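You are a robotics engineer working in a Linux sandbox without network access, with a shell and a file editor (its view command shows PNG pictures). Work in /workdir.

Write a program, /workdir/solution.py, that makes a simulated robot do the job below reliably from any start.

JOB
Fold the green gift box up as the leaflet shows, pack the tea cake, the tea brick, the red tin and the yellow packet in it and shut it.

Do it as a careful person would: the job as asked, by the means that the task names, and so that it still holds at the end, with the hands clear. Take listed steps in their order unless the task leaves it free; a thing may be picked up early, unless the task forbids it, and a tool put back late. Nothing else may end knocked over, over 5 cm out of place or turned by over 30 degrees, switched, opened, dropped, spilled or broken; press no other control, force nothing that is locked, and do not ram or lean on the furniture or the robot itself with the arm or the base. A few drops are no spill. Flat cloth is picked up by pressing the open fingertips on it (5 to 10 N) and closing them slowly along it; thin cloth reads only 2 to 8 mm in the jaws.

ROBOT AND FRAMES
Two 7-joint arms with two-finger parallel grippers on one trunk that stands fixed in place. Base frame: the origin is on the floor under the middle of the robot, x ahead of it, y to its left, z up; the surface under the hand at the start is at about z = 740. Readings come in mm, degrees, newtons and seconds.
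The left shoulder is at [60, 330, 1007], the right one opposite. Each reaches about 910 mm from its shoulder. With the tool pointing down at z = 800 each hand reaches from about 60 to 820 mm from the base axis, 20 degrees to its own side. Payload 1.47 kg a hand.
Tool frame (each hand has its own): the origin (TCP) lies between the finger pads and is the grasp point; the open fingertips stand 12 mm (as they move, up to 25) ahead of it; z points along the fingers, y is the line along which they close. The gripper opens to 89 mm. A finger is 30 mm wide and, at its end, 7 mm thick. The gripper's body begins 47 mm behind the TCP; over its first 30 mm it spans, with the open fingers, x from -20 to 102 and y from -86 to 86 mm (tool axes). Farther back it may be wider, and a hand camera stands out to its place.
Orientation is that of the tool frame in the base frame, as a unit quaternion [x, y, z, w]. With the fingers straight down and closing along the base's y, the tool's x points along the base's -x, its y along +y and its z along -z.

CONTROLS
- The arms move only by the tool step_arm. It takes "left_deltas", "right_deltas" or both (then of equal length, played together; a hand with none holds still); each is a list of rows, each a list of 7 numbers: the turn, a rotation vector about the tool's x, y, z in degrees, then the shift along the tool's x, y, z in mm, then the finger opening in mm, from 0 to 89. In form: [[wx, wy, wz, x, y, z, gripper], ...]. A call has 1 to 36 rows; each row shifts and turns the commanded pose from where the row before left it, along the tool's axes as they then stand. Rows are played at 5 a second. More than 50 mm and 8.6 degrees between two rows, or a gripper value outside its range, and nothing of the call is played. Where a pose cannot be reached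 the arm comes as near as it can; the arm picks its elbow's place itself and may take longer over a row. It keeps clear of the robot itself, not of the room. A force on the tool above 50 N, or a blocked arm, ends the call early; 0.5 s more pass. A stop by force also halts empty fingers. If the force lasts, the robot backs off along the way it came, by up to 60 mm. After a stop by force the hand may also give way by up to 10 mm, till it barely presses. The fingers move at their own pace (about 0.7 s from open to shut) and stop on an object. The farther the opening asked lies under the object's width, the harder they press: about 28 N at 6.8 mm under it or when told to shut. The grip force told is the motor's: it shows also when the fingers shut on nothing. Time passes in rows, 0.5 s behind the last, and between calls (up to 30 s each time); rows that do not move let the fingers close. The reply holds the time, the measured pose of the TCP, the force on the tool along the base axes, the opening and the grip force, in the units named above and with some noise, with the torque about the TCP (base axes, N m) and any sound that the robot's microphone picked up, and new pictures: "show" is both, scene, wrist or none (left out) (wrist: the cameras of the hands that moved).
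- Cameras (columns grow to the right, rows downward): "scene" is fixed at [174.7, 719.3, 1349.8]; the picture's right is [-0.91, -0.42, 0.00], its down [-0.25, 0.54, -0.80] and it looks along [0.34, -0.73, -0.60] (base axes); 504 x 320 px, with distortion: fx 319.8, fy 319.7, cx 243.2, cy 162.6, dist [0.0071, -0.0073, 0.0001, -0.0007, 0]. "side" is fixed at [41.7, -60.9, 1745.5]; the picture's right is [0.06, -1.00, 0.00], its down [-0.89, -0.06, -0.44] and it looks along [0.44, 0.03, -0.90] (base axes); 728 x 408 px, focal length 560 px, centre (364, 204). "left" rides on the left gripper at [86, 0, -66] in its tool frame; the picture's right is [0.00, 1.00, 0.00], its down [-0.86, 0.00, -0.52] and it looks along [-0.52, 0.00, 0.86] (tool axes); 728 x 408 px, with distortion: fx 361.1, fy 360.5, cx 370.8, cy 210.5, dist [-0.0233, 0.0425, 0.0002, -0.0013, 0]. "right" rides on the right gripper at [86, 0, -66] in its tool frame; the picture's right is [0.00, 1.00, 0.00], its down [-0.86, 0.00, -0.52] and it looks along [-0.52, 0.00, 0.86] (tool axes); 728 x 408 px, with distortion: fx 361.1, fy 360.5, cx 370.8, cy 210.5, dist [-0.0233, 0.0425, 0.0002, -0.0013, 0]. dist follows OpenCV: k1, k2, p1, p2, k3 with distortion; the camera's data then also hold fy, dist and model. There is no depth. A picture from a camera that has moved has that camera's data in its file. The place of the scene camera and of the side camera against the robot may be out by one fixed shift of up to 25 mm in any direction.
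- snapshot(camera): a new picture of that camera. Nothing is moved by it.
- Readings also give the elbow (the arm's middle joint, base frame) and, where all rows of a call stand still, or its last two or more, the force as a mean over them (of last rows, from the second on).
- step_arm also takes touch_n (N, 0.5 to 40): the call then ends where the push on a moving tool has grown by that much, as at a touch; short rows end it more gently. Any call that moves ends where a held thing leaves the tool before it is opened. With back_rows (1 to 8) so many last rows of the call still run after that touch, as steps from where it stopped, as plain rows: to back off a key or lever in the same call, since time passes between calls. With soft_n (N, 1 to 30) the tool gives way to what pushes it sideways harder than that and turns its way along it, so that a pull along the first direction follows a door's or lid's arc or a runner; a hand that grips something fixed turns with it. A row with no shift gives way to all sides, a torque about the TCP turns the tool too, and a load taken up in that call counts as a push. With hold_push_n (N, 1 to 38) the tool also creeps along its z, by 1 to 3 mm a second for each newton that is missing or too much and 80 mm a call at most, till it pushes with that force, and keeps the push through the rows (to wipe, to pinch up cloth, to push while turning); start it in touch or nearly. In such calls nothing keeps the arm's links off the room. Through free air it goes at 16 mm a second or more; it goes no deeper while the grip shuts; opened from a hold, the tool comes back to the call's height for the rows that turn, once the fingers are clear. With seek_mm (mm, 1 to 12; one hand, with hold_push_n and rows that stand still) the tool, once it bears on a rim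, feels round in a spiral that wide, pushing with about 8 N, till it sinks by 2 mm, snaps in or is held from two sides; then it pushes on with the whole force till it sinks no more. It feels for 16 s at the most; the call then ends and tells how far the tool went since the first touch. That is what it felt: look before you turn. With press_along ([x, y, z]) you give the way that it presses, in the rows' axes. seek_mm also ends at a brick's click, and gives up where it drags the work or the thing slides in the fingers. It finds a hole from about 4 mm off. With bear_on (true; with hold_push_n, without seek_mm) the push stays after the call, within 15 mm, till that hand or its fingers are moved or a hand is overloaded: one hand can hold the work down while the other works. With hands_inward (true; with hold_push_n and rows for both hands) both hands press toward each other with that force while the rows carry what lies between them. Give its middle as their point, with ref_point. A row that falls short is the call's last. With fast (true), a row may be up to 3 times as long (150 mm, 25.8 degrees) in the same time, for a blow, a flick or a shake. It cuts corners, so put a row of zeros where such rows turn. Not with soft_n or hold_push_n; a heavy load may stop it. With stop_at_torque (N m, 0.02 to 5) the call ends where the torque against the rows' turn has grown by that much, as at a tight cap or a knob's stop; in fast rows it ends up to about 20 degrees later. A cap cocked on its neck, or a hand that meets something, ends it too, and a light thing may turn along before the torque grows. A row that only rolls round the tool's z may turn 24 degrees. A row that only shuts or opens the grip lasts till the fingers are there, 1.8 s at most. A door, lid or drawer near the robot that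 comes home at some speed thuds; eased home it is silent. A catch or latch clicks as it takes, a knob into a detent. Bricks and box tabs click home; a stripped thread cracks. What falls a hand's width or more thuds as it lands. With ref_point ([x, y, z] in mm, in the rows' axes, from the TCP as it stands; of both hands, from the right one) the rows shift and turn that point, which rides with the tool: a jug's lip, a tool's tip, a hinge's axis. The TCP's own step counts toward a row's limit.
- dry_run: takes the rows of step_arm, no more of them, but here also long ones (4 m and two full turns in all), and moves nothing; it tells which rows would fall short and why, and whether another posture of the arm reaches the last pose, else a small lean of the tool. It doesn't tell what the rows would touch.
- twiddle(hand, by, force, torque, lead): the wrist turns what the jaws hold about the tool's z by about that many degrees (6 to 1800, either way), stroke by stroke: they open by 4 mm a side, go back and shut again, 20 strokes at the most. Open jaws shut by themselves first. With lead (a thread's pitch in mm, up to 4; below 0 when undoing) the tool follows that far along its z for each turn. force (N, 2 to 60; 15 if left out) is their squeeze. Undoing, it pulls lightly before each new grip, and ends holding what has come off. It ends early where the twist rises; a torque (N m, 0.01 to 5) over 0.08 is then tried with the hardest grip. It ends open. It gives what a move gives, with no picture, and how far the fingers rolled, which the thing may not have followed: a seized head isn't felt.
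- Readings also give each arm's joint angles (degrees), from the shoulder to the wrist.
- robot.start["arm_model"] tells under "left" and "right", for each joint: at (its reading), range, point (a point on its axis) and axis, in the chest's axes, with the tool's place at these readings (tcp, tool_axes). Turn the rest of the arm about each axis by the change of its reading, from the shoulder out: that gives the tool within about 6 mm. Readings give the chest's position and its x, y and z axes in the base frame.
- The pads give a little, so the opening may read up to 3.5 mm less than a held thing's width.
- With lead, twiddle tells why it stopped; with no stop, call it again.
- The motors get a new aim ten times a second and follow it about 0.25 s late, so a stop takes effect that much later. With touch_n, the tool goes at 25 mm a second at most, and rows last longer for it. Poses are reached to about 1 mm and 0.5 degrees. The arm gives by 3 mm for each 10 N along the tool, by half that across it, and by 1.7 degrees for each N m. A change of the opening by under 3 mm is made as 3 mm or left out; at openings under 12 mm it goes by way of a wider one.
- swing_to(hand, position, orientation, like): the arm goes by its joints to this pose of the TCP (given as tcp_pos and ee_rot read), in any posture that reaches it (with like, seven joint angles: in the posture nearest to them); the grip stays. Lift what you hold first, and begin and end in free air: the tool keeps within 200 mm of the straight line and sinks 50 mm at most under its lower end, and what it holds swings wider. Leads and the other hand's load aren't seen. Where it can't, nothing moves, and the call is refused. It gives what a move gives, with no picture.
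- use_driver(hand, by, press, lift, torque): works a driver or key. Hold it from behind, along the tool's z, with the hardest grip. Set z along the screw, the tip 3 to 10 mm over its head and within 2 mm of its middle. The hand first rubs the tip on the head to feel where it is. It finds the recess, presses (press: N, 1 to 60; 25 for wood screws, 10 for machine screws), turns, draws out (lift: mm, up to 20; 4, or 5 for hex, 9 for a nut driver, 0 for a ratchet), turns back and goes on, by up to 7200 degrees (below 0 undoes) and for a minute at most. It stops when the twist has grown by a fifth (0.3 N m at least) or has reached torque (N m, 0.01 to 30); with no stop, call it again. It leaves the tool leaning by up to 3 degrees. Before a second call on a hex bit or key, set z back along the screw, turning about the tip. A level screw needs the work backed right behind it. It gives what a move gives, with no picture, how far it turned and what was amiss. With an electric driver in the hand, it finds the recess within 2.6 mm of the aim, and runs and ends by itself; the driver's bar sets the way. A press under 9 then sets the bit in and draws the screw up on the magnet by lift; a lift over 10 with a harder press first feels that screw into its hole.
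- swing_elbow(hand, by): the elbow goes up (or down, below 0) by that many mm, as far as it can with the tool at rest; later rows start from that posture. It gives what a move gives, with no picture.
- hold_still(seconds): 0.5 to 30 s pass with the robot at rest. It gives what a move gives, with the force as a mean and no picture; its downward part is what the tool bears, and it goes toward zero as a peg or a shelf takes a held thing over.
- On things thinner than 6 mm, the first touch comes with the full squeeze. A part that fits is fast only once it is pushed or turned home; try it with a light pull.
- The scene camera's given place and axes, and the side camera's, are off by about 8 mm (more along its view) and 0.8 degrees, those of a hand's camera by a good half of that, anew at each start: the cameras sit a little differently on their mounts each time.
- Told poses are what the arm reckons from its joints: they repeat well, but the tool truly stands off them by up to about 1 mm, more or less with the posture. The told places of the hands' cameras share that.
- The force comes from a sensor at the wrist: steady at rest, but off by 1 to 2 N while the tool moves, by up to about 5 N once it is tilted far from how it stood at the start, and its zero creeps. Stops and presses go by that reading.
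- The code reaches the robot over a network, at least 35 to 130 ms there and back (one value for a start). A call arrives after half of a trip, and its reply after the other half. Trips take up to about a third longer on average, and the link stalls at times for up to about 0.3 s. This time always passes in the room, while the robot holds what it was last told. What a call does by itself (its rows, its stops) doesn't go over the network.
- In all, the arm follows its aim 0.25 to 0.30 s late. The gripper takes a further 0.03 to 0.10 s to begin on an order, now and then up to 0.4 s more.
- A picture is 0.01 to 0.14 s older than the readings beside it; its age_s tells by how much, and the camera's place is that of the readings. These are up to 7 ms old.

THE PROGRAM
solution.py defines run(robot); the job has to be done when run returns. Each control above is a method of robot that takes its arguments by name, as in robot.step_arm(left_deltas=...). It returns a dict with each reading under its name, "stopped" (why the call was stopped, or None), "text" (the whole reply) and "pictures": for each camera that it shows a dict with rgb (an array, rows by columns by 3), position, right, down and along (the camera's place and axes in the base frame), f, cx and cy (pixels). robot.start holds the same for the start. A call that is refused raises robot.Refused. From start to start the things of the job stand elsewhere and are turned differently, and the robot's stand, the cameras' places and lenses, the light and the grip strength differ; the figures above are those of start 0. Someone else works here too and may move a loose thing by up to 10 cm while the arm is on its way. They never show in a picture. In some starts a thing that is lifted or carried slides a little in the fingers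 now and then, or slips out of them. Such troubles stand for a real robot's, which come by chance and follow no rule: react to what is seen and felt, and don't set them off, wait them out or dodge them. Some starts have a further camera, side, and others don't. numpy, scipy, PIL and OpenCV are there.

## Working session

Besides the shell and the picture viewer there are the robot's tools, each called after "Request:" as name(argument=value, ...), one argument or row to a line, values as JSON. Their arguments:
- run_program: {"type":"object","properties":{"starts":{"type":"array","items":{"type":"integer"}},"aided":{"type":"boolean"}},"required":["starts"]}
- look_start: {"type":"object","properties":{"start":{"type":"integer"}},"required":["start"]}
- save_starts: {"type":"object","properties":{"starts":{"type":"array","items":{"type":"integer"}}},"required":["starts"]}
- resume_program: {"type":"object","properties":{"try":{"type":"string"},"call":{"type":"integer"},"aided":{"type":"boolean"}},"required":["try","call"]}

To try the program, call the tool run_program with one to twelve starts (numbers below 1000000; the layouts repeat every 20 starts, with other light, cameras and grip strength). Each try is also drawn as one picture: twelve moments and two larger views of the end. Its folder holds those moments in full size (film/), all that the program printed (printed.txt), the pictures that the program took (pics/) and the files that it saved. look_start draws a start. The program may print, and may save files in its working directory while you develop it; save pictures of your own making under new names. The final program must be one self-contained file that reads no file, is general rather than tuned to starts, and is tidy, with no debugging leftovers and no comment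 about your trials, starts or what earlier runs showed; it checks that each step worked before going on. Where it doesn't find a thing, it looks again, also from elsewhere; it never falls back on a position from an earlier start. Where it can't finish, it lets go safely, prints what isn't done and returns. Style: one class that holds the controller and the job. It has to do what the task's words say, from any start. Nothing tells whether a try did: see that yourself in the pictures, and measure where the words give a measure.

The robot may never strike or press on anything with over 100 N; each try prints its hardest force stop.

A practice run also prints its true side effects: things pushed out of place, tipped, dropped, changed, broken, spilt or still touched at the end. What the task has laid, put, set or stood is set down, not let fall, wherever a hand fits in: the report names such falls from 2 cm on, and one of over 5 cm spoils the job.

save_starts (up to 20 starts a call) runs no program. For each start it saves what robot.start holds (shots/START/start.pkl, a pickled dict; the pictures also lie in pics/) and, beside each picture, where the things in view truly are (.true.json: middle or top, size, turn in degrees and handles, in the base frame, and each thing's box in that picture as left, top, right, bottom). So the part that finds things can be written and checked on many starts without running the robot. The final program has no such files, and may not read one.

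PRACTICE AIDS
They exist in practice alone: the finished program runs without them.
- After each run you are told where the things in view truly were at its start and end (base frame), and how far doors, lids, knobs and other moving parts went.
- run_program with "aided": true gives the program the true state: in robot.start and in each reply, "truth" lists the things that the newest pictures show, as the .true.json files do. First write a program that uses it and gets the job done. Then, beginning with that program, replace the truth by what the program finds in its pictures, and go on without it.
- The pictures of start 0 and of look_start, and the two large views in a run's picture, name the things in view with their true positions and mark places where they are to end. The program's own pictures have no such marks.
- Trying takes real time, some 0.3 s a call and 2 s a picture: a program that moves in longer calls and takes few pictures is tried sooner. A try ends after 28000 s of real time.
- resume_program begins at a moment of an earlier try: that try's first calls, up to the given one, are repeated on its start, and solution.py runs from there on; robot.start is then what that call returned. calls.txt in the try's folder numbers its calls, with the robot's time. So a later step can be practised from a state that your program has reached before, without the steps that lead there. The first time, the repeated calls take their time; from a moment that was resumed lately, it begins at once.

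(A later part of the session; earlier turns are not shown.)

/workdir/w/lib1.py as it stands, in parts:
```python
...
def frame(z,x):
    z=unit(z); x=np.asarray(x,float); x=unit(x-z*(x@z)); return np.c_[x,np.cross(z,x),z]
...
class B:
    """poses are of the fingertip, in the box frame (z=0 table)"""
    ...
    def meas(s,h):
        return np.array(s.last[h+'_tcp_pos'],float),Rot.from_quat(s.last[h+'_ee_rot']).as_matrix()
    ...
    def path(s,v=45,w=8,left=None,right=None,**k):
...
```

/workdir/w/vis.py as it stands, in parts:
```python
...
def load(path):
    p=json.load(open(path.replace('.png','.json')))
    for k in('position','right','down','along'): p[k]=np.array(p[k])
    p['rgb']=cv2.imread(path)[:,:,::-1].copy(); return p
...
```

Request:
run_program(
  starts=[0],
  aided=true,
)

```text
start 0: the program ran to its end; ended at 56 s after 60 calls; force stops 0; side effects: none; picture: runs/013_start0/film.png
truly, at the start (base frame, mm): green gift box middle [443.0, 84.0, 741.0], turned -177.0 degrees; tea cake middle [552.0, 333.0, 750.0], turned -88.0 degrees; green gift box inside top [444.0, 83.0, 743.0], turned -177.0 degrees; tea brick middle [517.0, -395.0, 749.0], turned 95.0 degrees; red tin middle [378.0, 382.0, 750.0], turned 154.0 degrees; yellow packet middle [354.0, -461.0, 750.0], turned 141.0 degrees; green gift box front wall middle [438.0, 189.0, 741.0], turned to -0.0 degrees (shut 90.0, open 0.0); green gift box wall top middle [437.0, 216.0, 741.0], turned to -0.0 degrees (shut 90.0, open 0.0); green gift box inner wall middle [436.0, 243.0, 741.0], turned to 0.0 degrees (shut 90.0, open 0.0); green gift box right front ear middle [328.0, 186.0, 741.0], turned to -0.0 degrees (shut 90.0, open 0.0); green gift box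 lid middle [453.0, -121.0, 741.0], turned to 0.0 degrees (shut 90.0, open 0.0); green gift box lid flap middle [458.0, -216.0, 741.0], turned to 0.0 degrees (shut 90.0, open 0.0); green gift box left front ear middle [548.0, 197.0, 741.0], turned to -0.0 degrees (shut 90.0, open 0.0); green gift box right lid wing middle [354.0, -129.0, 741.0], turned to 0.0 degrees (shut 90.0, open 0.0); green gift box right side middle [333.0, 79.0, 741.0], turned to 0.0 degrees (shut 90.0, open 0.0); green gift box left lid wing middle [554.0, -119.0, 741.0], turned to 0.0 degrees (shut 90.0, open 0.0)
truly, at the end (base frame, mm): green gift box middle [451.0, 83.0, 742.0], turned -178.0 degrees; tea cake middle [552.0, 333.0, 750.0], turned -88.0 degrees; green gift box inside top [451.0, 81.0, 743.0], turned -178.0 degrees; tea brick middle [517.0, -395.0, 749.0], turned 95.0 degrees; red tin middle [378.0, 382.0, 750.0], turned 154.0 degrees; yellow packet middle [354.0, -461.0, 750.0], turned 141.0 degrees; green gift box right side middle [341.0, 79.0, 742.0], turned to 0.1 degrees (shut 90.0, open 0.0); green gift box right back ear middle [345.0, -26.0, 742.0], turned to 0.2 degrees (shut 90.0, open 0.0); green gift box right front ear middle [337.0, 186.0, 742.0], turned to 0.0 degrees (shut 90.0, open 0.0); green gift box front wall middle [447.0, 188.0, 742.0], turned to 0.0 degrees (shut 90.0, open 0.0); green gift box back wall middle [455.0, -22.0, 742.0], turned to -0.0 degrees (shut 90.0, open 0.0); green gift box wall top middle [446.0, 215.0, 742.0], turned to 0.0 degrees (shut 90.0, open 0.0); green gift box inner wall middle [445.0, 242.0, 742.0], turned to -0.0 degrees (shut 90.0, open 0.0); green gift box left side middle [561.0, 87.0, 742.0], turned to 0.1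 degrees (shut 90.0, open 0.0); green gift box right lid wing middle [359.0, -129.0, 742.0], turned to 0.0 degrees (shut 90.0, open 0.0); green gift box left back ear middle [565.0, -17.0, 742.0], turned to 0.2 degrees (shut 90.0, open 0.0)
truly, parts that move: green gift box front wall turns from 90 (shut) to 0 (open) degrees: -0 at the start, -0 to -0 on the way, 0 at the end; green gift box wall top turns from 90 (shut) to 0 (open) degrees: -0 at the start, -0 to -0 on the way, 0 at the end; green gift box inner wall turns from 90 (shut) to 0 (open) degrees: 0 at the start, 0 to 0 on the way, -0 at the end; green gift box right front ear turns from 90 (shut) to 0 (open) degrees: -0 at the start, -0 to -0 on the way, 0 at the end; green gift box lid turns from 90 (shut) to 0 (open) degrees: 0 at the start, 0 to 0 on the way, 0 at the end; green gift box lid flap turns from 90 (shut) to 0 (open) degrees: 0 at the start, 0 to 0 on the way, 0 at the end; green gift box left front ear turns from 90 (shut) to 0 (open) degrees: -0 at the start, -0 to -0 on the way, -0 at the end; green gift box right lid wing turns from 90 (shut) to 0 (open) degrees: 0 at the start, 0 to 0 on the way, 0 at the end
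.1 (449.0, 83.0, 741.0, -178.0, 0)
SHORT ['right hand out of reach, approached as far as the arm can: row 1 (row 1: joint 7 at its end (1 is at the shoulder); short by 4.0 mm and 7.0 degrees)']
60 tip 1.3 5.8 th 7.0 F -0.8 5.0 g 54.0 1.2 RS 0.1 (449.0, 83.0, 741.0, -178.0, 0)
SHORT ['right hand out of reach, approached as far as the arm can: row 1 (row 1: joint 7 at its end (1 is at the shoulder); short by 2.0 mm and 7.0 degrees)']
rel tip 1.5 9.0 th 7.5 F 0.0 0.7 g 77.2 0.9 RS 0.1 (452.0, 83.0, 741.0, -178.0, 0)
pinch tip 1.6 55.8 th 0.2 F 0.1 -0.5 g 0.0 21.0 RS 0.1 (451.0, 83.0, 742.0, -178.0, 0)
SHORT ['right hand out of reach, approached as far as the arm can: row 4 (row 4: joint 7 at its end (1 is at the shoulder); short by 3.0 mm and 1.0 degrees)']
100 tip -4.5 55.5 th 6.1 F 0.2 -0.5 g 0.0 21.3 RS 0.1 (451.0, 83.0, 742.0, -178.0, 0)
SHORT ['right hand out of reach, approached as far as the arm can: row 1 (row 1: joint 7 at its end (1 is at the shoulder); short by 6.0 mm and 4.0 degrees)']
72 tip -4.5 55.4 th 6.1 F 0.1 -0.4 g 0.0 21.0 RS 0.1 (451.0, 83.0, 742.0, -178.0, 0)
open tip 16.8 53.8 th -18.0 F -0.5 -0.3 g 24.8 0.1 RS 0.1 (451.0, 83.0, 742.0, -178.0, 0)
SHORT ['right hand out of reach, approached as far as the arm can: row 4 (row 4: joint 7 at its end (1 is at the shoulder); short by 5.0 mm and 4.0 degrees)']
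120 tip -4.9 56.1 th 5.8 F 0.1 -0.6 g 0.0 23.2 RS 0.1 (451.0, 83.0, 742.0, -178.0, 0)
SHORT ['right hand out of reach, approached as far as the arm can: row 1 (row 1: joint 7 at its end (1 is at the shoulder); short by 7.0 mm and 5.0 degrees)']
92 tip -4.9 56.1 th 5.8 F -0.1 -0.5 g 0.0 23.1 RS 0.1 (451.0, 83.0, 742.0, -178.0, 0)
open tip -2.0 56.7 th 2.3 F 0.1 -0.4 g 24.8 0.2 RS 0.1 (451.0, 83.0, 742.0, -178.0, 0)
SHORT ['right hand out of reach, approached as far as the arm can: row 3 (row 3: joint 7 at its end (1 is at the shoulder); short by 4.0 mm and 3.0 degrees)']
140 tip -5.3 56.0 th 5.6 F -0.2 -0.4 g 0.0 22.8 RS 0.1 (451.0, 83.0, 742.0, -178.0, 0)
SHORT ['right hand out of reach, approached as far as the arm can: row 1 (row 1: joint 7 at its end (1 is at the shoulder); short by 6.0 mm and 5.0 degrees)']
112 tip -5.7 54.7 th 6.0 F 0.4 -0.3 g 0.0 22.7 RS 0.1 (451.0, 83.0, 742.0, -178.0, 0)
SHORT ['right hand out of reach, approached as far as the arm can: row 1 (row 1: joint 7 at its end (1 is at the shoulder); short by 11.0 mm and 8.0 degrees)']
open tip -5.6 54.3 th 6.0 F 0.3 -0.2 g 24.8 0.1 RS 0.1 (451.0, 83.0, 742.0, -178.0, 0)
```

```bash
cd /workdir; cat > w/e6.py <<'E'
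def run(robot):
    b=B(robot,(450,0,180)); b.verbose=False
    log=[]
    def rec(tag,o): log.append((tag,{k:v for k,v in o.items() if k not in('pictures','truth')}))
    rec('start',robot.start)
    def go(h,p,R):
        rows,ends=b.rows(h,[(p,R,0)],45,8)
        for i in range(0,len(rows),3):
            b.last=robot.step_arm(**{h+'_deltas':rows[i:i+3]}); rec('step',b.last)
        b.cmd[h]=b.meas(h); b.g[h]=0
    D=frame(-Z,X)
    go('left',[0,-330,250],D)
    go('right',[80,-80,120],D); go('right',[80,-80,120],frame(-Z,Y)); go('right',[80,-80,120],frame(-Z+.7*X,Y)); go('right',[80,-80,120],frame(-Z-.5*X,Y))
    go('right',[-80,-80,120],frame(-Z-.9*X,Y)); go('right',[0,200,120],frame(-Z,-X)); 
    rec('elbow',robot.swing_elbow(hand='right',by=-150)); b.last=robot.hold_still(seconds=.5); rec('hold',b.last); b.cmd['right']=b.meas('right')
    go('right',[0,100,120],frame(-Z,-X)); go('right',[80,-80,120],frame(-Z,Y)); go('right',[80,-80,120],frame(-Z+.7*X,Y))
    q=[30,-20,0,120,0,60,0]
    o=robot.swing_to(hand='right',position=[400,-250,950],orientation=Rot.from_matrix(frame(-Z,X)).as_quat().tolist(),like=q); rec('swing',o); print(o['text'])
    b.last=o; b.cmd['right']=b.meas('right')
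    go('right',[0,100,120],frame(-Z,-X));go('right',[0,300,120],frame(-Z,-X))
    pickle.dump(log,open('log.pkl','wb'))
E
cat w/lib1.py w/e6.py > solution.py
```

```text
(no output)
```

Request:
run_program(
  starts=[0],
)

```text
start 0: the program ran to its end; ended at 43 s after 37 calls; force stops 0; side effects: none; picture: runs/014_start0/film.png
truly, at the start (base frame, mm): green gift box middle [443.0, 84.0, 741.0], turned -177.0 degrees; tea cake middle [552.0, 333.0, 750.0], turned -88.0 degrees; green gift box inside top [444.0, 83.0, 743.0], turned -177.0 degrees; tea brick middle [517.0, -395.0, 749.0], turned 95.0 degrees; red tin middle [378.0, 382.0, 750.0], turned 154.0 degrees; yellow packet middle [354.0, -461.0, 750.0], turned 141.0 degrees; green gift box front wall middle [438.0, 189.0, 741.0], turned to -0.0 degrees (shut 90.0, open 0.0); green gift box wall top middle [437.0, 216.0, 741.0], turned to -0.0 degrees (shut 90.0, open 0.0); green gift box inner wall middle [436.0, 243.0, 741.0], turned to 0.0 degrees (shut 90.0, open 0.0); green gift box right front ear middle [328.0, 186.0, 741.0], turned to -0.0 degrees (shut 90.0, open 0.0); green gift box lid middle [453.0, -121.0, 741.0], turned to 0.0 degrees (shut 90.0, open 0.0); green gift box lid flap middle [458.0, -216.0, 741.0], turned to 0.0 degrees (shut 90.0, open 0.0); green gift box left front ear middle [548.0, 197.0, 741.0], turned to -0.0 degrees (shut 90.0, open 0.0); green gift box right lid wing middle [354.0, -129.0, 741.0], turned to 0.0 degrees (shut 90.0, open 0.0); green gift box right side middle [333.0, 79.0, 741.0], turned to 0.0 degrees (shut 90.0, open 0.0); green gift box left lid wing middle [554.0, -119.0, 741.0], turned to 0.0 degrees (shut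 90.0, open 0.0)
truly, at the end (base frame, mm): green gift box middle [443.0, 84.0, 741.0], turned -177.0 degrees; tea cake middle [552.0, 333.0, 750.0], turned -88.0 degrees; green gift box inside top [444.0, 83.0, 743.0], turned -177.0 degrees; tea brick middle [517.0, -395.0, 749.0], turned 95.0 degrees; red tin middle [378.0, 382.0, 750.0], turned 154.0 degrees; yellow packet middle [354.0, -461.0, 750.0], turned 141.0 degrees; green gift box lid flap middle [458.0, -216.0, 741.0], turned to 0.0 degrees (shut 90.0, open 0.0); green gift box lid middle [453.0, -121.0, 741.0], turned to 0.0 degrees (shut 90.0, open 0.0); green gift box right lid wing middle [354.0, -129.0, 741.0], turned to 0.0 degrees (shut 90.0, open 0.0); green gift box left lid wing middle [554.0, -119.0, 741.0], turned to 0.0 degrees (shut 90.0, open 0.0); green gift box inner wall middle [436.0, 243.0, 741.0], turned to 0.0 degrees (shut 90.0, open 0.0); green gift box wall top middle [437.0, 216.0, 741.0], turned to -0.0 degrees (shut 90.0, open 0.0); green gift box front wall middle [438.0, 189.0, 741.0], turned to -0.0 degrees (shut 90.0, open 0.0); green gift box back wall middle [449.0, -21.0, 741.0], turned to -0.0 degrees (shut 90.0, open 0.0); green gift box left front ear middle [548.0, 197.0, 741.0], turned to -0.0 degrees (shut 90.0, open 0.0); green gift box right back ear middle [339.0, -26.0, 741.0], turned to 0.0 degrees (shut 90.0, open 0.0)
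truly, parts that move: green gift box front wall turns from 90 (shut) to 0 (open) degrees: -0 at the start, -0 to -0 on the way, -0 at the end; green gift box wall top turns from 90 (shut) to 0 (open) degrees: -0 at the start, -0 to -0 on the way, -0 at the end; green gift box inner wall turns from 90 (shut) to 0 (open) degrees: 0 at the start, 0 to 0 on the way, 0 at the end; green gift box right front ear turns from 90 (shut) to 0 (open) degrees: -0 at the start, -0 to -0 on the way, -0 at the end; green gift box lid turns from 90 (shut) to 0 (open) degrees: 0 at the start, 0 to 0 on the way, 0 at the end; green gift box lid flap turns from 90 (shut) to 0 (open) degrees: 0 at the start, 0 to 0 on the way, 0 at the end; green gift box left front ear turns from 90 (shut) to 0 (open) degrees: -0 at the start, -0 to -0 on the way, -0 at the end; green gift box right lid wing turns from 90 (shut) to 0 (open) degrees: 0 at the start, 0 to 0 on the way, 0 at the end
time_s: 37.9
left_tcp_pos: [450.1, 330.1, 1014.3]
left_ee_rot: [-0.002, 1.0, 0.001, 0.0]
left_ft_force: [-0.1, 0.2, -0.1]
left_torque: [-0.04, -0.02, 0.0]
left_gripper_width: 0.0
left_finger_force: 22.5
left_joint angles: [31.4, -19.2, -27.5, 126.2, -9.3, 71.3, -171.6]
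left_elbow: [27.8, 378.0, 1299.2]
right_tcp_pos: [399.4, -249.9, 950.4]
right_ee_rot: [1.0, 0.002, 0.002, 0.0]
right_ft_force: [-0.3, 0.3, -0.1]
right_torque: [-0.04, -0.04, -0.02]
right_gripper_width: 0.0
right_finger_force: 22.4
right_joint angles: [17.2, -22.7, -3.6, 142.1, -1.6, 60.4, 14.5]
right_elbow: [-1.1, -352.0, 1298.0]
chest position: [-0.1, 0.0, 1007.0]
chest axes: [[1.0, 0.0, 0.0], [0.0, 1.0, 0.0], [0.0, 0.0, 1.0]]
```

```bash
cd /workdir; cat > w/kin0.py <<'E'
import numpy as np,pickle
from scipy.spatial.transform import Rotation as Rot
np.set_printoptions(precision=1,suppress=True,linewidth=200)
class Arm:
    def __init__(s,start,h):
        m=start['arm_model'][h]; C=np.array(start['chest axes']).T; c=np.array(start['chest position'])
        s.at=np.array(m['at']); s.range=np.array(m['range']); s.P=np.array(m['point'])@C.T+c; s.A=np.array(m['axis'])@C.T
        s.A/=np.linalg.norm(s.A,axis=1)[:,None]
        s.tcp=C@m['tcp']+c; s.R=C@np.array(m['tool_axes']).T
    def fk(s,q):
        R=np.eye(3); t=np.zeros(3); P=[];A=[]
        for i in range(7):
            P.append(R@s.P[i]+t); A.append(R@s.A[i])
            r=Rot.from_rotvec(s.A[i]*np.radians(q[i]-s.at[i])).as_matrix()
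            t=t+R@(s.P[i]-r@s.P[i]); R=R@r
        return R@s.tcp+t,R@s.R,np.array(P),np.array(A)
    def jac(s,q):
        p,R,P,A=s.fk(q); return np.vstack([np.cross(A,p-P).T/300,A.T]),p,R
    def ik(s,q,p,R):
        q=np.array(q,float)
        for _ in range(30):
            J,p0,R0=s.jac(q); e=np.r_[(p-p0)/300,Rot.from_matrix(R@R0.T).as_rotvec()]
            if np.abs(e).max()<1e-5: break
            q+=np.degrees(J.T@np.linalg.solve(J@J.T+1e-6*np.eye(6),e))*min(1,.05/np.abs(e).max())
        return q
E
python3 - <<'E'
import sys; sys.path.insert(0,'w')
from kin0 import *
log=pickle.load(open('runs/014_start0/log.pkl','rb'))
for h in('left','right'):
  A=Arm(log[0][1],h); prev=None
  for tag,o in log:
    q=np.array(o[h+'_joint angles']); p,R,P,_=A.fk(q)
    if prev is not None and np.abs(q-prev).max()>.5:
        qq=A.ik(prev,p,R); J=A.jac(q)[0]; n=np.linalg.svd(J)[2][-1]; n*=np.sign(n[0])
        print(h[0],tag,np.round(p).astype(int),q.round().astype(int),'null dev %.1f'%((q-qq)@n),np.round(n*10).astype(int),'fk %.1f'%np.linalg.norm(p-o[h+'_tcp_pos']),int(P[3][2]))
    prev=q
E
```

```text
l step [ 443  294 1021] [  33  -20  -24  126   -8   72 -167] null dev -0.3 [ 7 -1 -6  0 -2  0  2] fk 0.7 1298
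l step [ 449  330 1015] [  31  -19  -28  126   -9   71 -172] null dev -0.2 [ 7 -1 -6  0 -2  0  2] fk 0.5 1298
r step [407 -57 980] [  92   -9  -51  121   -8   66 -136] null dev -2.2 [ 7 -1 -6  0 -2  0  1] fk 0.6 1301
r step [379  45 908] [  96   12  -49  117   11   56 -138] null dev 1.5 [ 6  2 -7  0  3  0 -2] fk 0.5 1286
r step [370  79 885] [  94   19  -45  114   16   54 -139] null dev -1.2 [ 6  2 -7  0  3  1 -2] fk 0.3 1272
r step [370  80 885] [  90   17  -40  114   14   53 -159] null dev -2.1 [ 6  2 -7  0  3  1 -2] fk 0.5 1274
r step [370  80 885] [  68   14  -16  114    4   52 -175] null dev -30.1 [ 7  0 -7  0  2  0 -2] fk 0.1 1279
r step [369  80 885] [  -3   26   62  113  -28   57 -175] null dev -99.0 [ 4 -4 -6  0  5 -2 -3] fk 0.4 1259
r step [372  80 885] [ -14   67   94  109  -67   86 -175] null dev 66.4 [ 1  6  3  0 -5  5  2] fk 1.0 1124
r step [378  78 880] [   1  108  125   91  -86  125 -176] null dev 65.6 [ 3  4  6  0 -5  5  0] fk 0.9 942
r step [369  79 880] [  -7   97  112  110  -92  114 -169] null dev -17.0 [ 2  5  4  0 -4  5  0] fk 0.2 990
r step [359  79 881] [  -8   90  106  124 -106  114 -160] null dev -0.3 [ 2  6  3  0 -4  6 -1] fk 0.2 1021
r step [475  81 879] [ -12   87  100  118 -121  106 -171] null dev -0.1 [ 1  6  3  1 -5  5 -3] fk 0.6 1028
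r step [513  81 877] [ -13   82   94  115 -122   98 -172] null dev -8.2 [ 0  6  3  1 -5  5 -3] fk 0.5 1052
r step [505  48 879] [ -19   41   74  120  -94   57 -175] null dev 63.3 [ 2 -6 -5  0  3 -5  0] fk 1.0 1219
r step [505  47 878] [ -17   37   70  120  -91   52 -175] null dev 8.0 [ 3 -5 -5  0  3 -5  0] fk 0.9 1231
r step [503  47 879] [ -16   35   69  120  -89   52 -175] null dev 2.6 [ 3 -5 -5  0  3 -5  0] fk 0.8 1235
r step [501  47 877] [ -17   37   72  120  -90   53 -175] null dev -3.8 [ 3 -5 -5  0  3 -5  0] fk 0.6 1229
r swing [ 400 -250  950] [ 17 -23  -4 142  -2  60  14] null dev 210.1 [ 7  0 -6  0 -3  0  2] fk 0.3 1297
r step [ 438 -137  899] [ 22  -3   5 132   0  51  27] null dev -0.5 [ 7  0 -7  0 -1  0  0] fk 0.8 1302
r step [ 451 -100  884] [ 24   3   7 128   0  49  31] null dev -0.1 [ 7  0 -7  0  1  0  0] fk 0.3 1296
r step [ 450 -220  883] [ 16  -6  -1 138   0  48  16] null dev -0.5 [ 7  0 -7  0 -1  0  1] fk 0.3 1303
r step [ 450 -300  883] [ 11  -8  -7 140  -1  48   5] null dev -0.3 [ 7  0 -7  0 -1  0  1] fk 0.7 1304
```

```bash
cd /workdir; mkdir -p src; cat > src/00_head.py <<'E'
"""Folds the green gift box, packs the four teas in it and shuts it.

Box frame: origin on the table under the middle of the box's floor, y toward the lid, z up.
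Lengths are in mm, angles in degrees, forces in N.
"""
from collections import namedtuple
from itertools import product

import cv2
import numpy as np
from scipy.optimize import least_squares
from scipy.spatial.transform import Rotation

X, Y, Z = np.eye(3)
HANDS = ("left", "right")
OTHER = {"left": "right", "right": "left"}

# A way point: the place of the fingertips' middle, the tool's axes and the opening.
Pose = namedtuple("Pose", "tip axes gap")


class Failure(Exception):
    """A step that could not be done."""


def sind(angle):
    return np.sin(np.radians(angle))


def cosd(angle):
    return np.cos(np.radians(angle))


def unit(vector):
    return np.asarray(vector, float) / np.linalg.norm(vector)


def turn(axis, angle):
    return Rotation.from_rotvec(unit(axis) * np.radians(angle)).as_matrix()


def wrap(angle, period=360):
    return (angle + period / 2) % period - period / 2


def aim(along, camera_side):
    """Tool axes with the fingers along one direction and the camera toward another."""
    z = unit(along)
    x = unit(camera_side - z * (camera_side @ z))
    return np.column_stack([x, np.cross(z, x), z])


def tip_lead(gap):
    """How far the fingertips stand ahead of the TCP at an opening."""
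    return float(np.interp(gap, [0, 15, 30, 50, 70, 89], [24.1, 24.8, 24.6, 22.6, 18.6, 12.2]))


E
cat > src/20_arm.py <<'E'
class GiftBoxJob:
    """The controller of both arms and the job."""

    def __init__(self, robot):
        self.robot = robot
        self.state = robot.start
        self.table = 740.0
        self.origin, self.yaw = np.zeros(2), 0.0
        self.leaflet = None
        self.chain = {hand: self.read_chain(hand) for hand in HANDS}
        self.gap = {hand: float(np.clip(self.state[hand + "_gripper_width"], 0, 89)) for hand in HANDS}
        self.aimed = {hand: self.measured(hand) for hand in HANDS}
        self.flipped = {hand: False for hand in HANDS}
        self.zero = {hand: np.zeros(3) for hand in HANDS}
        self.init_more()

    # ---- readings and frames

    def measured(self, hand):
        return (np.array(self.state[hand + "_tcp_pos"], float),
                Rotation.from_quat(self.state[hand + "_ee_rot"]).as_matrix())

    def joints(self, hand):
        return np.array(self.state[hand + "_joint angles"], float)

    def width(self, hand):
        return self.state[hand + "_gripper_width"]

    def force(self, hand):
        """The force on the tool along the box's axes."""
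        return turn(Z, -self.yaw) @ (np.array(self.state[hand + "_ft_force"]) - self.zero[hand])

    def to_base(self, points):
        return np.asarray(points, float) @ turn(Z, self.yaw).T + [*self.origin, self.table]

    def to_box(self, points):
        return (np.asarray(points, float) - [*self.origin, self.table]) @ turn(Z, self.yaw)

    def tcp_of(self, pose, flipped):
        axes = turn(Z, self.yaw) @ pose.axes * ([-1, -1, 1] if flipped else 1)
        return self.to_base(pose.tip) - axes[:, 2] * tip_lead(pose.gap), axes, pose.gap

    def pose(self, hand, aimed=True):
        """The commanded or the measured pose of a hand in the box frame."""
        tcp, axes = self.aimed[hand] if aimed else self.measured(hand)
        tip = self.to_box(tcp + axes[:, 2] * tip_lead(self.gap[hand]))
        return Pose(tip, turn(Z, -self.yaw) @ axes * ([-1, -1, 1] if self.flipped[hand] else 1), self.gap[hand])

    # ---- arm model

    def read_chain(self, hand):
        model = self.state["arm_model"][hand] if "arm_model" in self.state else ARM[hand]
        chest, place = np.array(self.state["chest axes"]).T, np.array(self.state["chest position"])
        axes = np.array([unit(chest @ axis) for axis in model["axis"]])
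        return {"at": np.array(model["at"]), "range": np.array(model["range"]), "axes": axes,
                "cross": np.array([np.cross(np.eye(3), axis) for axis in axes]),
                "points": np.array(model["point"]) @ chest.T + place,
                "tcp": chest @ model["tcp"] + place, "tool": chest @ np.array(model["tool_axes"]).T}

    def forward(self, hand, joints):
        """For rows of joint angles: the TCP, the tool's axes and each joint's point and axis."""
        chain, count = self.chain[hand], len(joints)
        turned, shift = np.tile(np.eye(3), (count, 1, 1)), np.zeros((count, 3))
        angles = np.radians(joints - chain["at"])[:, :, None, None]
        steps = np.eye(3) + np.sin(angles) * chain["cross"] + (1 - np.cos(angles)) * (chain["cross"] @ chain["cross"])
        points, axes = np.empty((count, 7, 3)), np.empty((count, 7, 3))
        for i in range(7):
            points[:, i], axes[:, i] = turned @ chain["points"][i] + shift, turned @ chain["axes"][i]
            turned = turned @ steps[:, i]
            shift = points[:, i] - turned @ chain["points"][i]
        return turned @ chain["tcp"] + shift, turned @ chain["tool"], points, axes

    def solve(self, hand, joints, tcp, axes, rounds=3):
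        """Moves rows of joint angles the shortest way to a pose, as the robot does; also gives what is left over."""
        for _ in range(rounds):
            at, tool, points, hinges = self.forward(hand, joints)
            error = np.hstack([(tcp - at) / 300, Rotation.from_matrix(axes @ tool.transpose(0, 2, 1)).as_rotvec()])
            jacobian = np.concatenate([np.cross(hinges, at[:, None] - points) / 300, hinges], axis=2)
            step = jacobian @ np.linalg.solve(jacobian.transpose(0, 2, 1) @ jacobian + 1e-4 * np.eye(6), error[..., None])
            step = np.degrees(step[..., 0])
            joints = joints + step / np.maximum(1, np.abs(step).max(axis=1, keepdims=True) / 20)
        return joints, 300 * np.abs(error).max(axis=1)

    def follow(self, hand, joints, track):
        """The joint angles along a track (steps, candidates, 7) and each candidate's room to its limits in degrees."""
        trail, room = [joints], np.full(len(joints), 90.0)
        low, high = self.chain[hand]["range"].T
        for tcp, axes, _ in track:
            joints, miss = self.solve(hand, joints, tcp, axes)
            room = np.min([room, (joints - low).min(axis=1), (high - joints).min(axis=1), joints[:, 3] - 25,
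                           45 - np.abs(joints - trail[-1]).max(axis=1), np.where(miss < 3, 90, -miss)], axis=0)
            trail.append(joints)
        return np.array(trail[1:]), room

    def spheres(self, hand, joints, gap):
        """Balls that cover the hand and the arm, for rows of joint angles: their middles and radii."""
        tcp, tool, points, _ = self.forward(hand, joints)
        balls = np.array(HAND_BALLS + [ball for side in (-1, 1) for ball in (
            (0, side * (gap / 2 + 3), 5, 17), (0, side * (gap / 2 + 8), -22, 18), (0, side * (40 + gap / 3), -46 - gap / 5, 17))])
        on_hand = tcp[:, None] + balls[:, :3] @ tool.transpose(0, 2, 1)
        share = np.linspace(0, 1, 7)[:, None]
        forearm = points[:, None, 5] + share * (points[:, None, 3] - points[:, None, 5])
        upper = points[:, None, 3] + share[1:6] * (points[:, None, 1] - points[:, None, 3])
        return np.concatenate([on_hand, forearm, upper], axis=1), np.r_[balls[:, 3], 56, 60, [66] * 10]

    def clearance(self, hand, joints, gap, other=None):
        """For rows of joint angles: the least distance to the other arm, the leaflet and the table."""
        middles, radii = self.spheres(hand, joints, gap)
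        other_joints, other_gap = other or (self.joints(OTHER[hand]), self.gap[OTHER[hand]])
        theirs, their_radii = self.spheres(OTHER[hand], other_joints[None], other_gap)
        apart = np.linalg.norm(middles[:, :, None] - theirs[0], axis=3) - radii[:, None] - their_radii
        upper = (middles[:, :, 2] - radii - self.table)[:, radii > 20]
        return np.min([apart.min(axis=(1, 2)), (self.from_leaflet(middles) - radii).min(axis=1), upper.min(axis=1)], axis=0)

    def from_leaflet(self, points):
        """Distance of points (base frame) from the leaflet and its stand."""
        if self.leaflet is None:
            return np.full(points.shape[:-1], 1e3)
        foot, heading = self.leaflet
        local = (points - [*foot, self.table]) @ turn(Z, heading)
        outside = np.stack([local[..., 2] * sind(LEAFLET_LEAN) - local[..., 0] * cosd(LEAFLET_LEAN),
                            np.abs(local[..., 1]) - LEAFLET_WIDTH / 2, local[..., 2] - LEAFLET_HEIGHT], axis=-1)
        return np.linalg.norm(np.maximum(outside, 0), axis=-1) + np.minimum(outside.max(axis=-1), 0)

    # ---- motion

    @staticmethod
    def track(start, goals, step=45.0, swing=8.0):
        """Cuts straight moves between TCP poses into rows of at most so many mm and degrees."""
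        tcp, axes, gap = start
        rows = []
        for goal_tcp, goal_axes, goal_gap in goals:
            spin = Rotation.from_matrix(axes.T @ goal_axes).as_rotvec()
            count = int(max(np.linalg.norm(goal_tcp - tcp) / step, np.degrees(np.linalg.norm(spin)) / swing)) + 1
            for share in np.arange(1, count + 1) / count:
                rows.append((tcp + share * (goal_tcp - tcp), axes @ Rotation.from_rotvec(share * spin).as_matrix(), goal_gap))
            tcp, axes, gap = goal_tcp, goal_axes, goal_gap
        return rows

    def play(self, hand, track, **options):
        """Plays a track of TCP poses; tells whether it ran to its end."""
        for first in range(0, len(track), 36):
            (tcp, axes), rows = self.aimed[hand], []
            for next_tcp, next_axes, gap in track[first:first + 36]:
                spin = Rotation.from_matrix(axes.T @ next_axes).as_rotvec(degrees=True)
                rows.append([*map(float, spin), *map(float, axes.T @ (next_tcp - tcp)), float(np.clip(gap, 0, 89))])
                tcp, axes = next_tcp, next_axes
            self.state = self.robot.step_arm(**{hand + "_deltas": rows}, **options)
            self.aimed[hand], self.gap[hand] = (tcp, axes), rows[-1][6]
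            at, tool = self.measured(hand)
            off = np.linalg.norm(at - tcp) > 1.6 or Rotation.from_matrix(tool.T @ axes).magnitude() > 0.018
            cut = bool(self.state["stopped"]) or "out of reach" in self.state["text"]
            if cut or (off and np.linalg.norm(self.force(hand)) < 1.5):
                self.aimed[hand] = at, tool
            if cut:
                if "touch_n" not in options: log("CUT", hand, [l for l in self.state["text"].split("\n") if "out of reach" in l], self.state["stopped"]) #D
                return False
        return True

    def move(self, hand, way, step=45.0, swing=8.0, **options):
        """Moves a hand through way points in the box frame; tells whether it got to the last."""
        goals = [self.tcp_of(pose, self.flipped[hand]) for pose in way]
        return self.play(hand, self.track((*self.aimed[hand], self.gap[hand]), goals, step, swing), **options)

    def shift(self, hand, by, gap=None, **options):
        now = self.pose(hand)
        return self.move(hand, [Pose(now.tip + by, now.axes, now.gap if gap is None else gap)], **options)

    def rest(self, hand, rows=2):
        self.move(hand, [self.pose(hand)] * rows)

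    def journeys(self, start, goal):
        """Tracks from one TCP pose to another by way of a safe height, rolling either way round."""
        def split(axes):
            lean = Rotation.align_vectors(axes[:, 2], -Z)[0]
            level = lean.inv().apply(axes[:, 0])
            return lean.as_rotvec(), np.degrees(np.arctan2(level[1], level[0]))

        (lean_a, roll_a), (lean_b, roll_b) = split(start[1]), split(goal[1])
        height = self.table + self.headroom
        top_a, top_b = (np.array([*tcp[:2], max(tcp[2], height)]) for tcp in (start[0], goal[0]))
        short = wrap(roll_b - roll_a)
        for roll in (short, short - np.copysign(360, short)):
            count = int(max(np.linalg.norm(top_b - top_a) / 45, (abs(roll) + np.degrees(np.linalg.norm(lean_b - lean_a))) / 8)) + 1
            across = [(top_a + share * (top_b - top_a),
                       Rotation.from_rotvec(lean_a + share * (lean_b - lean_a)).as_matrix()
                       @ turn(Z, roll_a + share * roll) @ aim(-Z, X), goal[2]) for share in np.arange(1, count + 1) / count]
            rise = self.track(start, [(top_a, *start[1:])]) if top_a[2] > start[0][2] else []
            yield rise + across

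    def postures(self, hand, tcp, axes):
        """Joint angles that reach a pose, with the elbow from upright to well out."""
        reach = tcp - self.chain[hand]["points"][0]
        bearing = np.degrees(np.arctan2(reach[1], reach[0])) * (1 if hand == "right" else -1)
        seeds = np.array([[bearing + out, lift, -out, 120, wrist, 60, 0]
                          for out, lift, wrist in ((0, 5, 0), (65, -20, -20), (75, -50, -50))], float)
        _, tool, _, hinges = self.forward(hand, seeds)
        seeds[:, 6] = np.degrees(np.arctan2((np.cross(tool[:, :, 0], axes[:, 0]) * hinges[:, 6]).sum(axis=1), tool[:, :, 0] @ axes[:, 0]))
        joints, miss = self.solve(hand, seeds, tcp, axes, 20)
        joints[:, 6] = wrap(joints[:, 6])
        return joints[miss < 3]

    def options(self, hand, way, flips=(False, True), other=None):
        """The ways in which an arm can work through way points, best first: (merit, flipped, first and last joint angles)."""
        found = []
        for flipped in flips:
            goals = [self.tcp_of(pose, flipped) for pose in way]
            top = (np.array([*goals[0][0][:2], max(goals[0][0][2], self.table + self.headroom)]), *goals[0][1:])
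            seeds = self.postures(hand, *top[:2])
            if len(seeds):
                trail, room = self.follow(hand, seeds, self.track(top, goals))
                gap = max(pose.gap for pose in way)
                for i, joints in enumerate(seeds):
                    clear = self.clearance(hand, trail[:, i], gap, other).min()
                    travel = np.abs(joints - self.joints(hand)).max()
                    found.append((min(room[i], clear, 30) - travel / 60, flipped, joints, trail[-1, i]))
        return sorted(found, key=lambda option: -option[0])

    def approach(self, hands, way, flips=(False, True)):
        """Brings the best placed of these hands to the first way point, in a posture that suits them all."""
        for hand in hands:
            self.make_room(hand, way, flips)
        ranked = [(*option, hand) for hand in hands for option in self.options(hand, way, flips)[:1]]
        merit, flipped, joints, _, hand = max(ranked, key=lambda option: option[0], default=(-99,) * 5)
        log("approach", hand, "merit %.0f" % merit, flipped, np.round(joints)) #D
        if merit < -8:
            raise Failure("no arm can reach the place for the next step")
        self.travel(hand, way[0], flipped, joints)
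        return hand

    def make_room(self, hand, way, flips):
        pass

    def travel(self, hand, pose, flipped, joints):
        """Goes over the top to a way point and arrives in about the given posture."""
        goal = self.tcp_of(pose, flipped)
        ranked = []
        for track in self.journeys((*self.aimed[hand], self.gap[hand]), goal):
            trail, room = self.follow(hand, self.joints(hand)[None], track)
            clear = self.clearance(hand, trail[:, 0], 89).min()
            ranked.append((min(room[0], clear, 10) - np.abs(trail[-1, 0] - joints).max() / 10, track))
        merit, track = max(ranked, key=lambda entry: entry[0])
        self.play(hand, track)
        off = np.abs(self.joints(hand) - joints).max()
        if off > 20: log("  swing", hand, "merit %.0f" % merit, np.round(self.joints(hand))) #D
        if off > 20:
            self.swing(hand, *track[-1][:2], joints)
        self.flipped[hand] = flipped
        self.zero[hand] = np.array(self.state[hand + "_ft_force"])
        if not self.move(hand, [pose]):
            raise Failure(f"the {hand} hand was stopped on its way")

    def swing(self, hand, tcp, axes, joints):
        try:
            self.state = self.robot.swing_to(hand=hand, position=tcp.tolist(), like=joints.tolist(),
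                                             orientation=Rotation.from_matrix(axes).as_quat().tolist())
        except self.robot.Refused:
            log("swing refused") #D
            return
        self.aimed[hand] = self.measured(hand)

    def park(self, hand, gap=None):
        """Takes a hand out of the way to its own side."""
        side = 1 if hand == "left" else -1
        tip = self.to_box([330, side * 400, self.table + 260])
        way = [Pose(tip, turn(Z, -self.yaw) @ aim(-Z, X - side * Y), self.gap[hand] if gap is None else gap)]
        self.approach([hand], way, (False,))

E
cat > src/10_const.py <<'E'
# Balls that cover a hand, its camera and its wrist: x, y, z in the tool frame and the radius.
HAND_BALLS = [(0, -22, -78, 35), (0, 22, -78, 35), (0, 0, -115, 44), (-40, 0, -105, 27), (95, 0, -82, 26),
              (62, 0, -118, 16), (0, 0, -155, 44), (0, 0, -195, 48), (0, 0, -245, 54)]
LEAFLET_WIDTH, LEAFLET_HEIGHT, LEAFLET_LEAN = 420.0, 265.0, 28.0

E
python3 - <<'E'
import pickle
d=pickle.load(open('/workdir/shots/0/start.pkl','rb'))
open('/workdir/src/05_dev.py','w').write('''import pickle, time
ARM=%r
np.set_printoptions(precision=1,suppress=True,linewidth=200)
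def log(*a,**k): print(*a,**k)
SH={'front wall':'FW','wall top':'WT','inner wall':'IW','right front ear':'RFE','left front ear':'LFE','right back ear':'RBE','left back ear':'LBE','right side':'RS','left side':'LS','back wall':'BW','lid':'LID','lid flap':'FLAP','right lid wing':'RW','left lid wing':'LW'}
def truth(job,o,setbox=False):
    a={}
    for t in o.get('truth',[]):
        n=t['name'].replace('green gift box ','')
        if n in SH: a[SH[n]]=t['now']
        elif n=='green gift box':
            a['box']=(*t['centre'],t['yaw'],t['tilt'])
            if setbox: job.origin,job.yaw=np.array(t['centre'][:2]),t['yaw']
        elif 'centre' in t: job.__dict__.setdefault('tr',{})[n]=t
    job.__dict__.setdefault('ang',{}).update(a); return a
def see(job,msg='',cams=('side',),setbox=False,quiet=False):
    a={}
    for c in cams: a.update(truth(job,job.robot.snapshot(camera=c),setbox))
    if not quiet: print('SEE',msg,' '.join(f'{k}={v}' for k,v in sorted(a.items()) if k=='box' or abs(v)>.9))
    return a

'''%d['arm_model'])
E
cat > w/e7.py <<'E'
    def init_more(self): self.headroom=150
def fold(b,hands,c,e,L,name,over=(120,)):
    c=np.array(c,float); e=np.array(e,float); cam=np.cross(e,Z)
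    def R(th): return aim(-cosd(th)*Z+sind(th)*e,cam)
    def ep(th): return cosd(th)*e+sind(th)*Z
    def rep(m):
        b.rest(h); p,Rm,_=b.pose(h,False); F=b.force(h); a=see(b,quiet=True)
        print(m,'tip %.1f %.1f'%((p-c)@e,p[2]),'th %.1f'%np.degrees(np.arcsin(Rm[:,2]@e)),'F %.1f %.1f'%(F@e,F[2]),'g',b.width(h),b.state[h+'_finger_force'],name,a.get(name),a.get('box'))
    a0=25.; g=L+a0+8; th=-np.degrees(3/g); dep=8
    def pose(a,z,th,g): return Pose(c-a*e+z*Z+ep(th)*(g/2+5.3),R(th),g)
    h=b.approach(hands,[pose(a0+5.3,50,th,g),pose(a0+5.3,0,th,g),pose(a0+5.3,0,40,g),pose(a0+5.3,10,-20,g),pose(a0+5.3,10,50,g)])
    b.move(h,[pose(a0+5.3,6,th,g)])
    b.move(h,[pose(a0+5.3,3-dep+.4,th,g)],step=3); rep('down')
    g=L+a0-4
    b.move(h,[pose(a0+5.3+2,3-dep+.4,th,g)]); rep('closed')
    for als in((5,10),(15,20,25,30),(35,40,45),(50,55,60)):
        way=[]
        for al in als:
            dx=a0+5.3+L*cosd(al); dz=L*sind(al)-3+1.5*(1-cosd(al))
            th=np.degrees(np.arctan2(dz,dx)); gg=np.hypot(dx,dz)-5.3-4-al/15
            if g-gg>2: g-=3.05
            way.append(pose(a0+5.3+2,3-dep,th,g))
        b.move(h,way); rep(al)
    g2=L+a0+5
    b.move(h,[pose(a0+7,3-dep,th,g2)]*2+[pose(a0+7,10,th,g2),pose(a0+7,60,0,g2)]); rep('rel')
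    see(b,setbox=True,quiet=True); al=b.ang[name]
    def P(x,z,th,g): return Pose(c+x*e+z*Z,R(th),g)
    g=L*cosd(al)+16
    b.move(h,[P(g/2-8,50,0,g),P(g/2-8,9,0,g)])
    way=[]; d=L*sind(al)-9
    for a in np.linspace(al,90,7):
        g=max(d/np.tan(np.radians(a))+3/sind(a),0) if a<89 else 0
        way.append(P(L*cosd(a)+1.5-g/2,L*sind(a)-d,0,g))
    b.move(h,way+[way[-1]]*2); rep('pinch')
    r=L-d-1.5
    for o in over:
        b.move(h,[P(r*cosd(a),1.5+r*sind(a),a-90,0) for a in np.linspace(90,o,5)],swing=5); rep(o)
        back=o-28
        b.move(h,[P(r*cosd(a),1.5+r*sind(a),a-90,0) for a in np.linspace(o,back,5)],swing=5); rep(back)
        b.move(h,[P(r*cosd(back),1.5+r*sind(back),back-90,25)]*3); rep('open')
        b.move(h,[P(0,1.5+r,0,25),P(0,1.5+r,0,0),P(0,1.5+r,0,0)][:1 if o==over[-1] else 3])
    b.move(h,[P(0,120,0,25)])
def run(robot):
    b=GiftBoxJob(robot); truth(b,robot.start,True)
    b.park('left')
    fold(b,['right'],[86.5,0,0],X,47.5,'RS',(100,120,140))
E
cat > mk.sh <<'E'
cd /workdir; cat src/00_head.py src/05_dev.py src/10_const.py src/20_arm.py "$@" > solution.py; python3 -m py_compile solution.py
E
sh mk.sh w/e7.py
```

```text
(no output)
```

Request:
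run_program(
  starts=[0],
  aided=true,
)

```text
start 0: the program ran to its end; ended at 72 s after 63 calls; force stops 0; side effects: none; picture: runs/015_start0/film.png
truly, at the start (base frame, mm): green gift box middle [443.0, 84.0, 741.0], turned -177.0 degrees; tea cake middle [552.0, 333.0, 750.0], turned -88.0 degrees; green gift box inside top [444.0, 83.0, 743.0], turned -177.0 degrees; tea brick middle [517.0, -395.0, 749.0], turned 95.0 degrees; red tin middle [378.0, 382.0, 750.0], turned 154.0 degrees; yellow packet middle [354.0, -461.0, 750.0], turned 141.0 degrees; green gift box front wall middle [438.0, 189.0, 741.0], turned to -0.0 degrees (shut 90.0, open 0.0); green gift box wall top middle [437.0, 216.0, 741.0], turned to -0.0 degrees (shut 90.0, open 0.0); green gift box inner wall middle [436.0, 243.0, 741.0], turned to 0.0 degrees (shut 90.0, open 0.0); green gift box right front ear middle [328.0, 186.0, 741.0], turned to -0.0 degrees (shut 90.0, open 0.0); green gift box lid middle [453.0, -121.0, 741.0], turned to 0.0 degrees (shut 90.0, open 0.0); green gift box lid flap middle [458.0, -216.0, 741.0], turned to 0.0 degrees (shut 90.0, open 0.0); green gift box left front ear middle [548.0, 197.0, 741.0], turned to -0.0 degrees (shut 90.0, open 0.0); green gift box right lid wing middle [354.0, -129.0, 741.0], turned to 0.0 degrees (shut 90.0, open 0.0); green gift box right side middle [333.0, 79.0, 741.0], turned to 0.0 degrees (shut 90.0, open 0.0); green gift box left lid wing middle [554.0, -119.0, 741.0], turned to 0.0 degrees (shut 90.0, open 0.0)
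truly, at the end (base frame, mm): green gift box middle [449.0, 85.0, 741.0], turned -177.0 degrees; tea cake middle [552.0, 333.0, 750.0], turned -88.0 degrees; green gift box inside top [449.0, 83.0, 743.0], turned -177.0 degrees; tea brick middle [517.0, -395.0, 749.0], turned 95.0 degrees; red tin middle [378.0, 382.0, 750.0], turned 154.0 degrees; yellow packet middle [354.0, -461.0, 750.0], turned 141.0 degrees; green gift box right side middle [339.0, 80.0, 742.0], turned to 2.3 degrees (shut 90.0, open 0.0); green gift box right back ear middle [344.0, -25.0, 743.0], turned to 0.1 degrees (shut 90.0, open 0.0); green gift box right front ear middle [334.0, 187.0, 742.0], turned to 0.0 degrees (shut 90.0, open 0.0); green gift box back wall middle [454.0, -20.0, 741.0], turned to -0.0 degrees (shut 90.0, open 0.0); green gift box front wall middle [444.0, 190.0, 742.0], turned to 0.1 degrees (shut 90.0, open 0.0); green gift box wall top middle [442.0, 217.0, 742.0], turned to -0.0 degrees (shut 90.0, open 0.0); green gift box inner wall middle [441.0, 243.0, 742.0], turned to -0.0 degrees (shut 90.0, open 0.0); green gift box left side middle [559.0, 91.0, 742.0], turned to 0.0 degrees (shut 90.0, open 0.0); green gift box right lid wing middle [359.0, -128.0, 742.0], turned to 0.0 degrees (shut 90.0, open 0.0); green gift box left back ear middle [564.0, -14.0, 742.0], turned to 0.1 degrees (shut 90.0, open 0.0)
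truly, parts that move: green gift box front wall turns from 90 (shut) to 0 (open) degrees: -0 at the start, -0 to 0.2 on the way, 0.1 at the end; green gift box wall top turns from 90 (shut) to 0 (open) degrees: -0 at the start, -0 to -0 on the way, -0 at the end; green gift box inner wall turns from 90 (shut) to 0 (open) degrees: 0 at the start, 0 to 0 on the way, -0 at the end; green gift box right front ear turns from 90 (shut) to 0 (open) degrees: -0 at the start, -0 to -0 on the way, 0 at the end; green gift box lid turns from 90 (shut) to 0 (open) degrees: 0 at the start, 0 to 0 on the way, 0 at the end; green gift box lid flap turns from 90 (shut) to 0 (open) degrees: 0 at the start, 0 to 0 on the way, 0 at the end; green gift box left front ear turns from 90 (shut) to 0 (open) degrees: -0 at the start, -0 to -0 on the way, 0 at the end; green gift box right lid wing turns from 90 (shut) to 0 (open) degrees: 0 at the start, 0 to 0 on the way, 0 at the end
approach left merit 28 False [-15. -40.   0. 144.   0.  76. -60.]
approach right merit 29 False [116.  19. -64. 119.  20.  53. -51.]
  swing right merit 7 [ 92.  11. -37. 119.   7.  51. -42.]
down tip 14.1 0.3 th -1.6 F 3.4 16.5 g 82.8 8.1 RS 0.0 (444.0, 84.0, 741.0, -177.0, 0)
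closed tip 9.3 0.5 th -1.6 F 7.3 16.7 g 70.8 7.7 RS 0.1 (446.0, 86.0, 741.0, -177.0, 0)
10 tip 6.1 2.3 th 2.8 F 3.4 9.9 g 70.8 8.5 RS 5.7 (448.0, 87.0, 741.0, -177.0, 0)
CUT right [] stopped in row 4 (right hand): the held thing left the tool; the commanded pose is now the measured one
30 tip -0.6 9.0 th 15.3 F 0.3 1.8 g 61.6 0.2 RS 2.3 (451.0, 86.0, 741.0, -177.0, 0)
45 tip -1.9 11.2 th 25.7 F -0.8 2.7 g 59.6 0.7 RS 2.3 (448.0, 85.0, 741.0, -177.0, 0)
60 tip -6.0 14.0 th 35.8 F 0.7 2.4 g 54.0 0.1 RS 2.3 (447.0, 85.0, 741.0, -177.0, 0)
rel tip 11.9 59.8 th 0.1 F -0.6 0.2 g 78.0 0.0 RS 2.3 (449.0, 85.0, 741.0, -177.0, 0)
pinch tip 1.4 54.0 th 0.2 F -0.8 0.1 g 0.0 22.2 RS 2.3 (449.0, 85.0, 741.0, -177.0, 0)
100 tip -9.3 53.7 th 10.2 F -0.2 -0.1 g 0.0 22.8 RS 2.3 (449.0, 85.0, 741.0, -177.0, 0)
72 tip 16.4 51.8 th -17.7 F -0.9 0.5 g 0.0 23.3 RS 2.3 (449.0, 85.0, 741.0, -177.0, 0)
open tip 16.2 51.3 th -17.7 F -0.9 0.5 g 24.8 0.1 RS 2.3 (449.0, 85.0, 741.0, -177.0, 0)
120 tip -26.8 47.2 th 30.1 F 0.2 -0.1 g 0.0 21.6 RS 2.3 (449.0, 85.0, 741.0, -177.0, 0)
92 tip -2.0 54.7 th 2.0 F -0.1 0.2 g 0.0 23.0 RS 2.3 (449.0, 85.0, 741.0, -177.0, 0)
open tip -2.0 54.1 th 2.0 F -0.0 0.2 g 24.8 0.1 RS 2.3 (449.0, 85.0, 741.0, -177.0, 0)
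140 tip -40.5 34.9 th 50.2 F -0.2 -0.4 g 0.0 22.1 RS 2.3 (449.0, 85.0, 741.0, -177.0, 0)
112 tip -20.1 50.5 th 22.4 F -0.5 -0.1 g 0.0 22.7 RS 2.3 (449.0, 85.0, 741.0, -177.0, 0)
open tip -20.0 49.9 th 22.0 F -0.3 -0.1 g 24.8 0.1 RS 2.3 (449.0, 85.0, 741.0, -177.0, 0)
```

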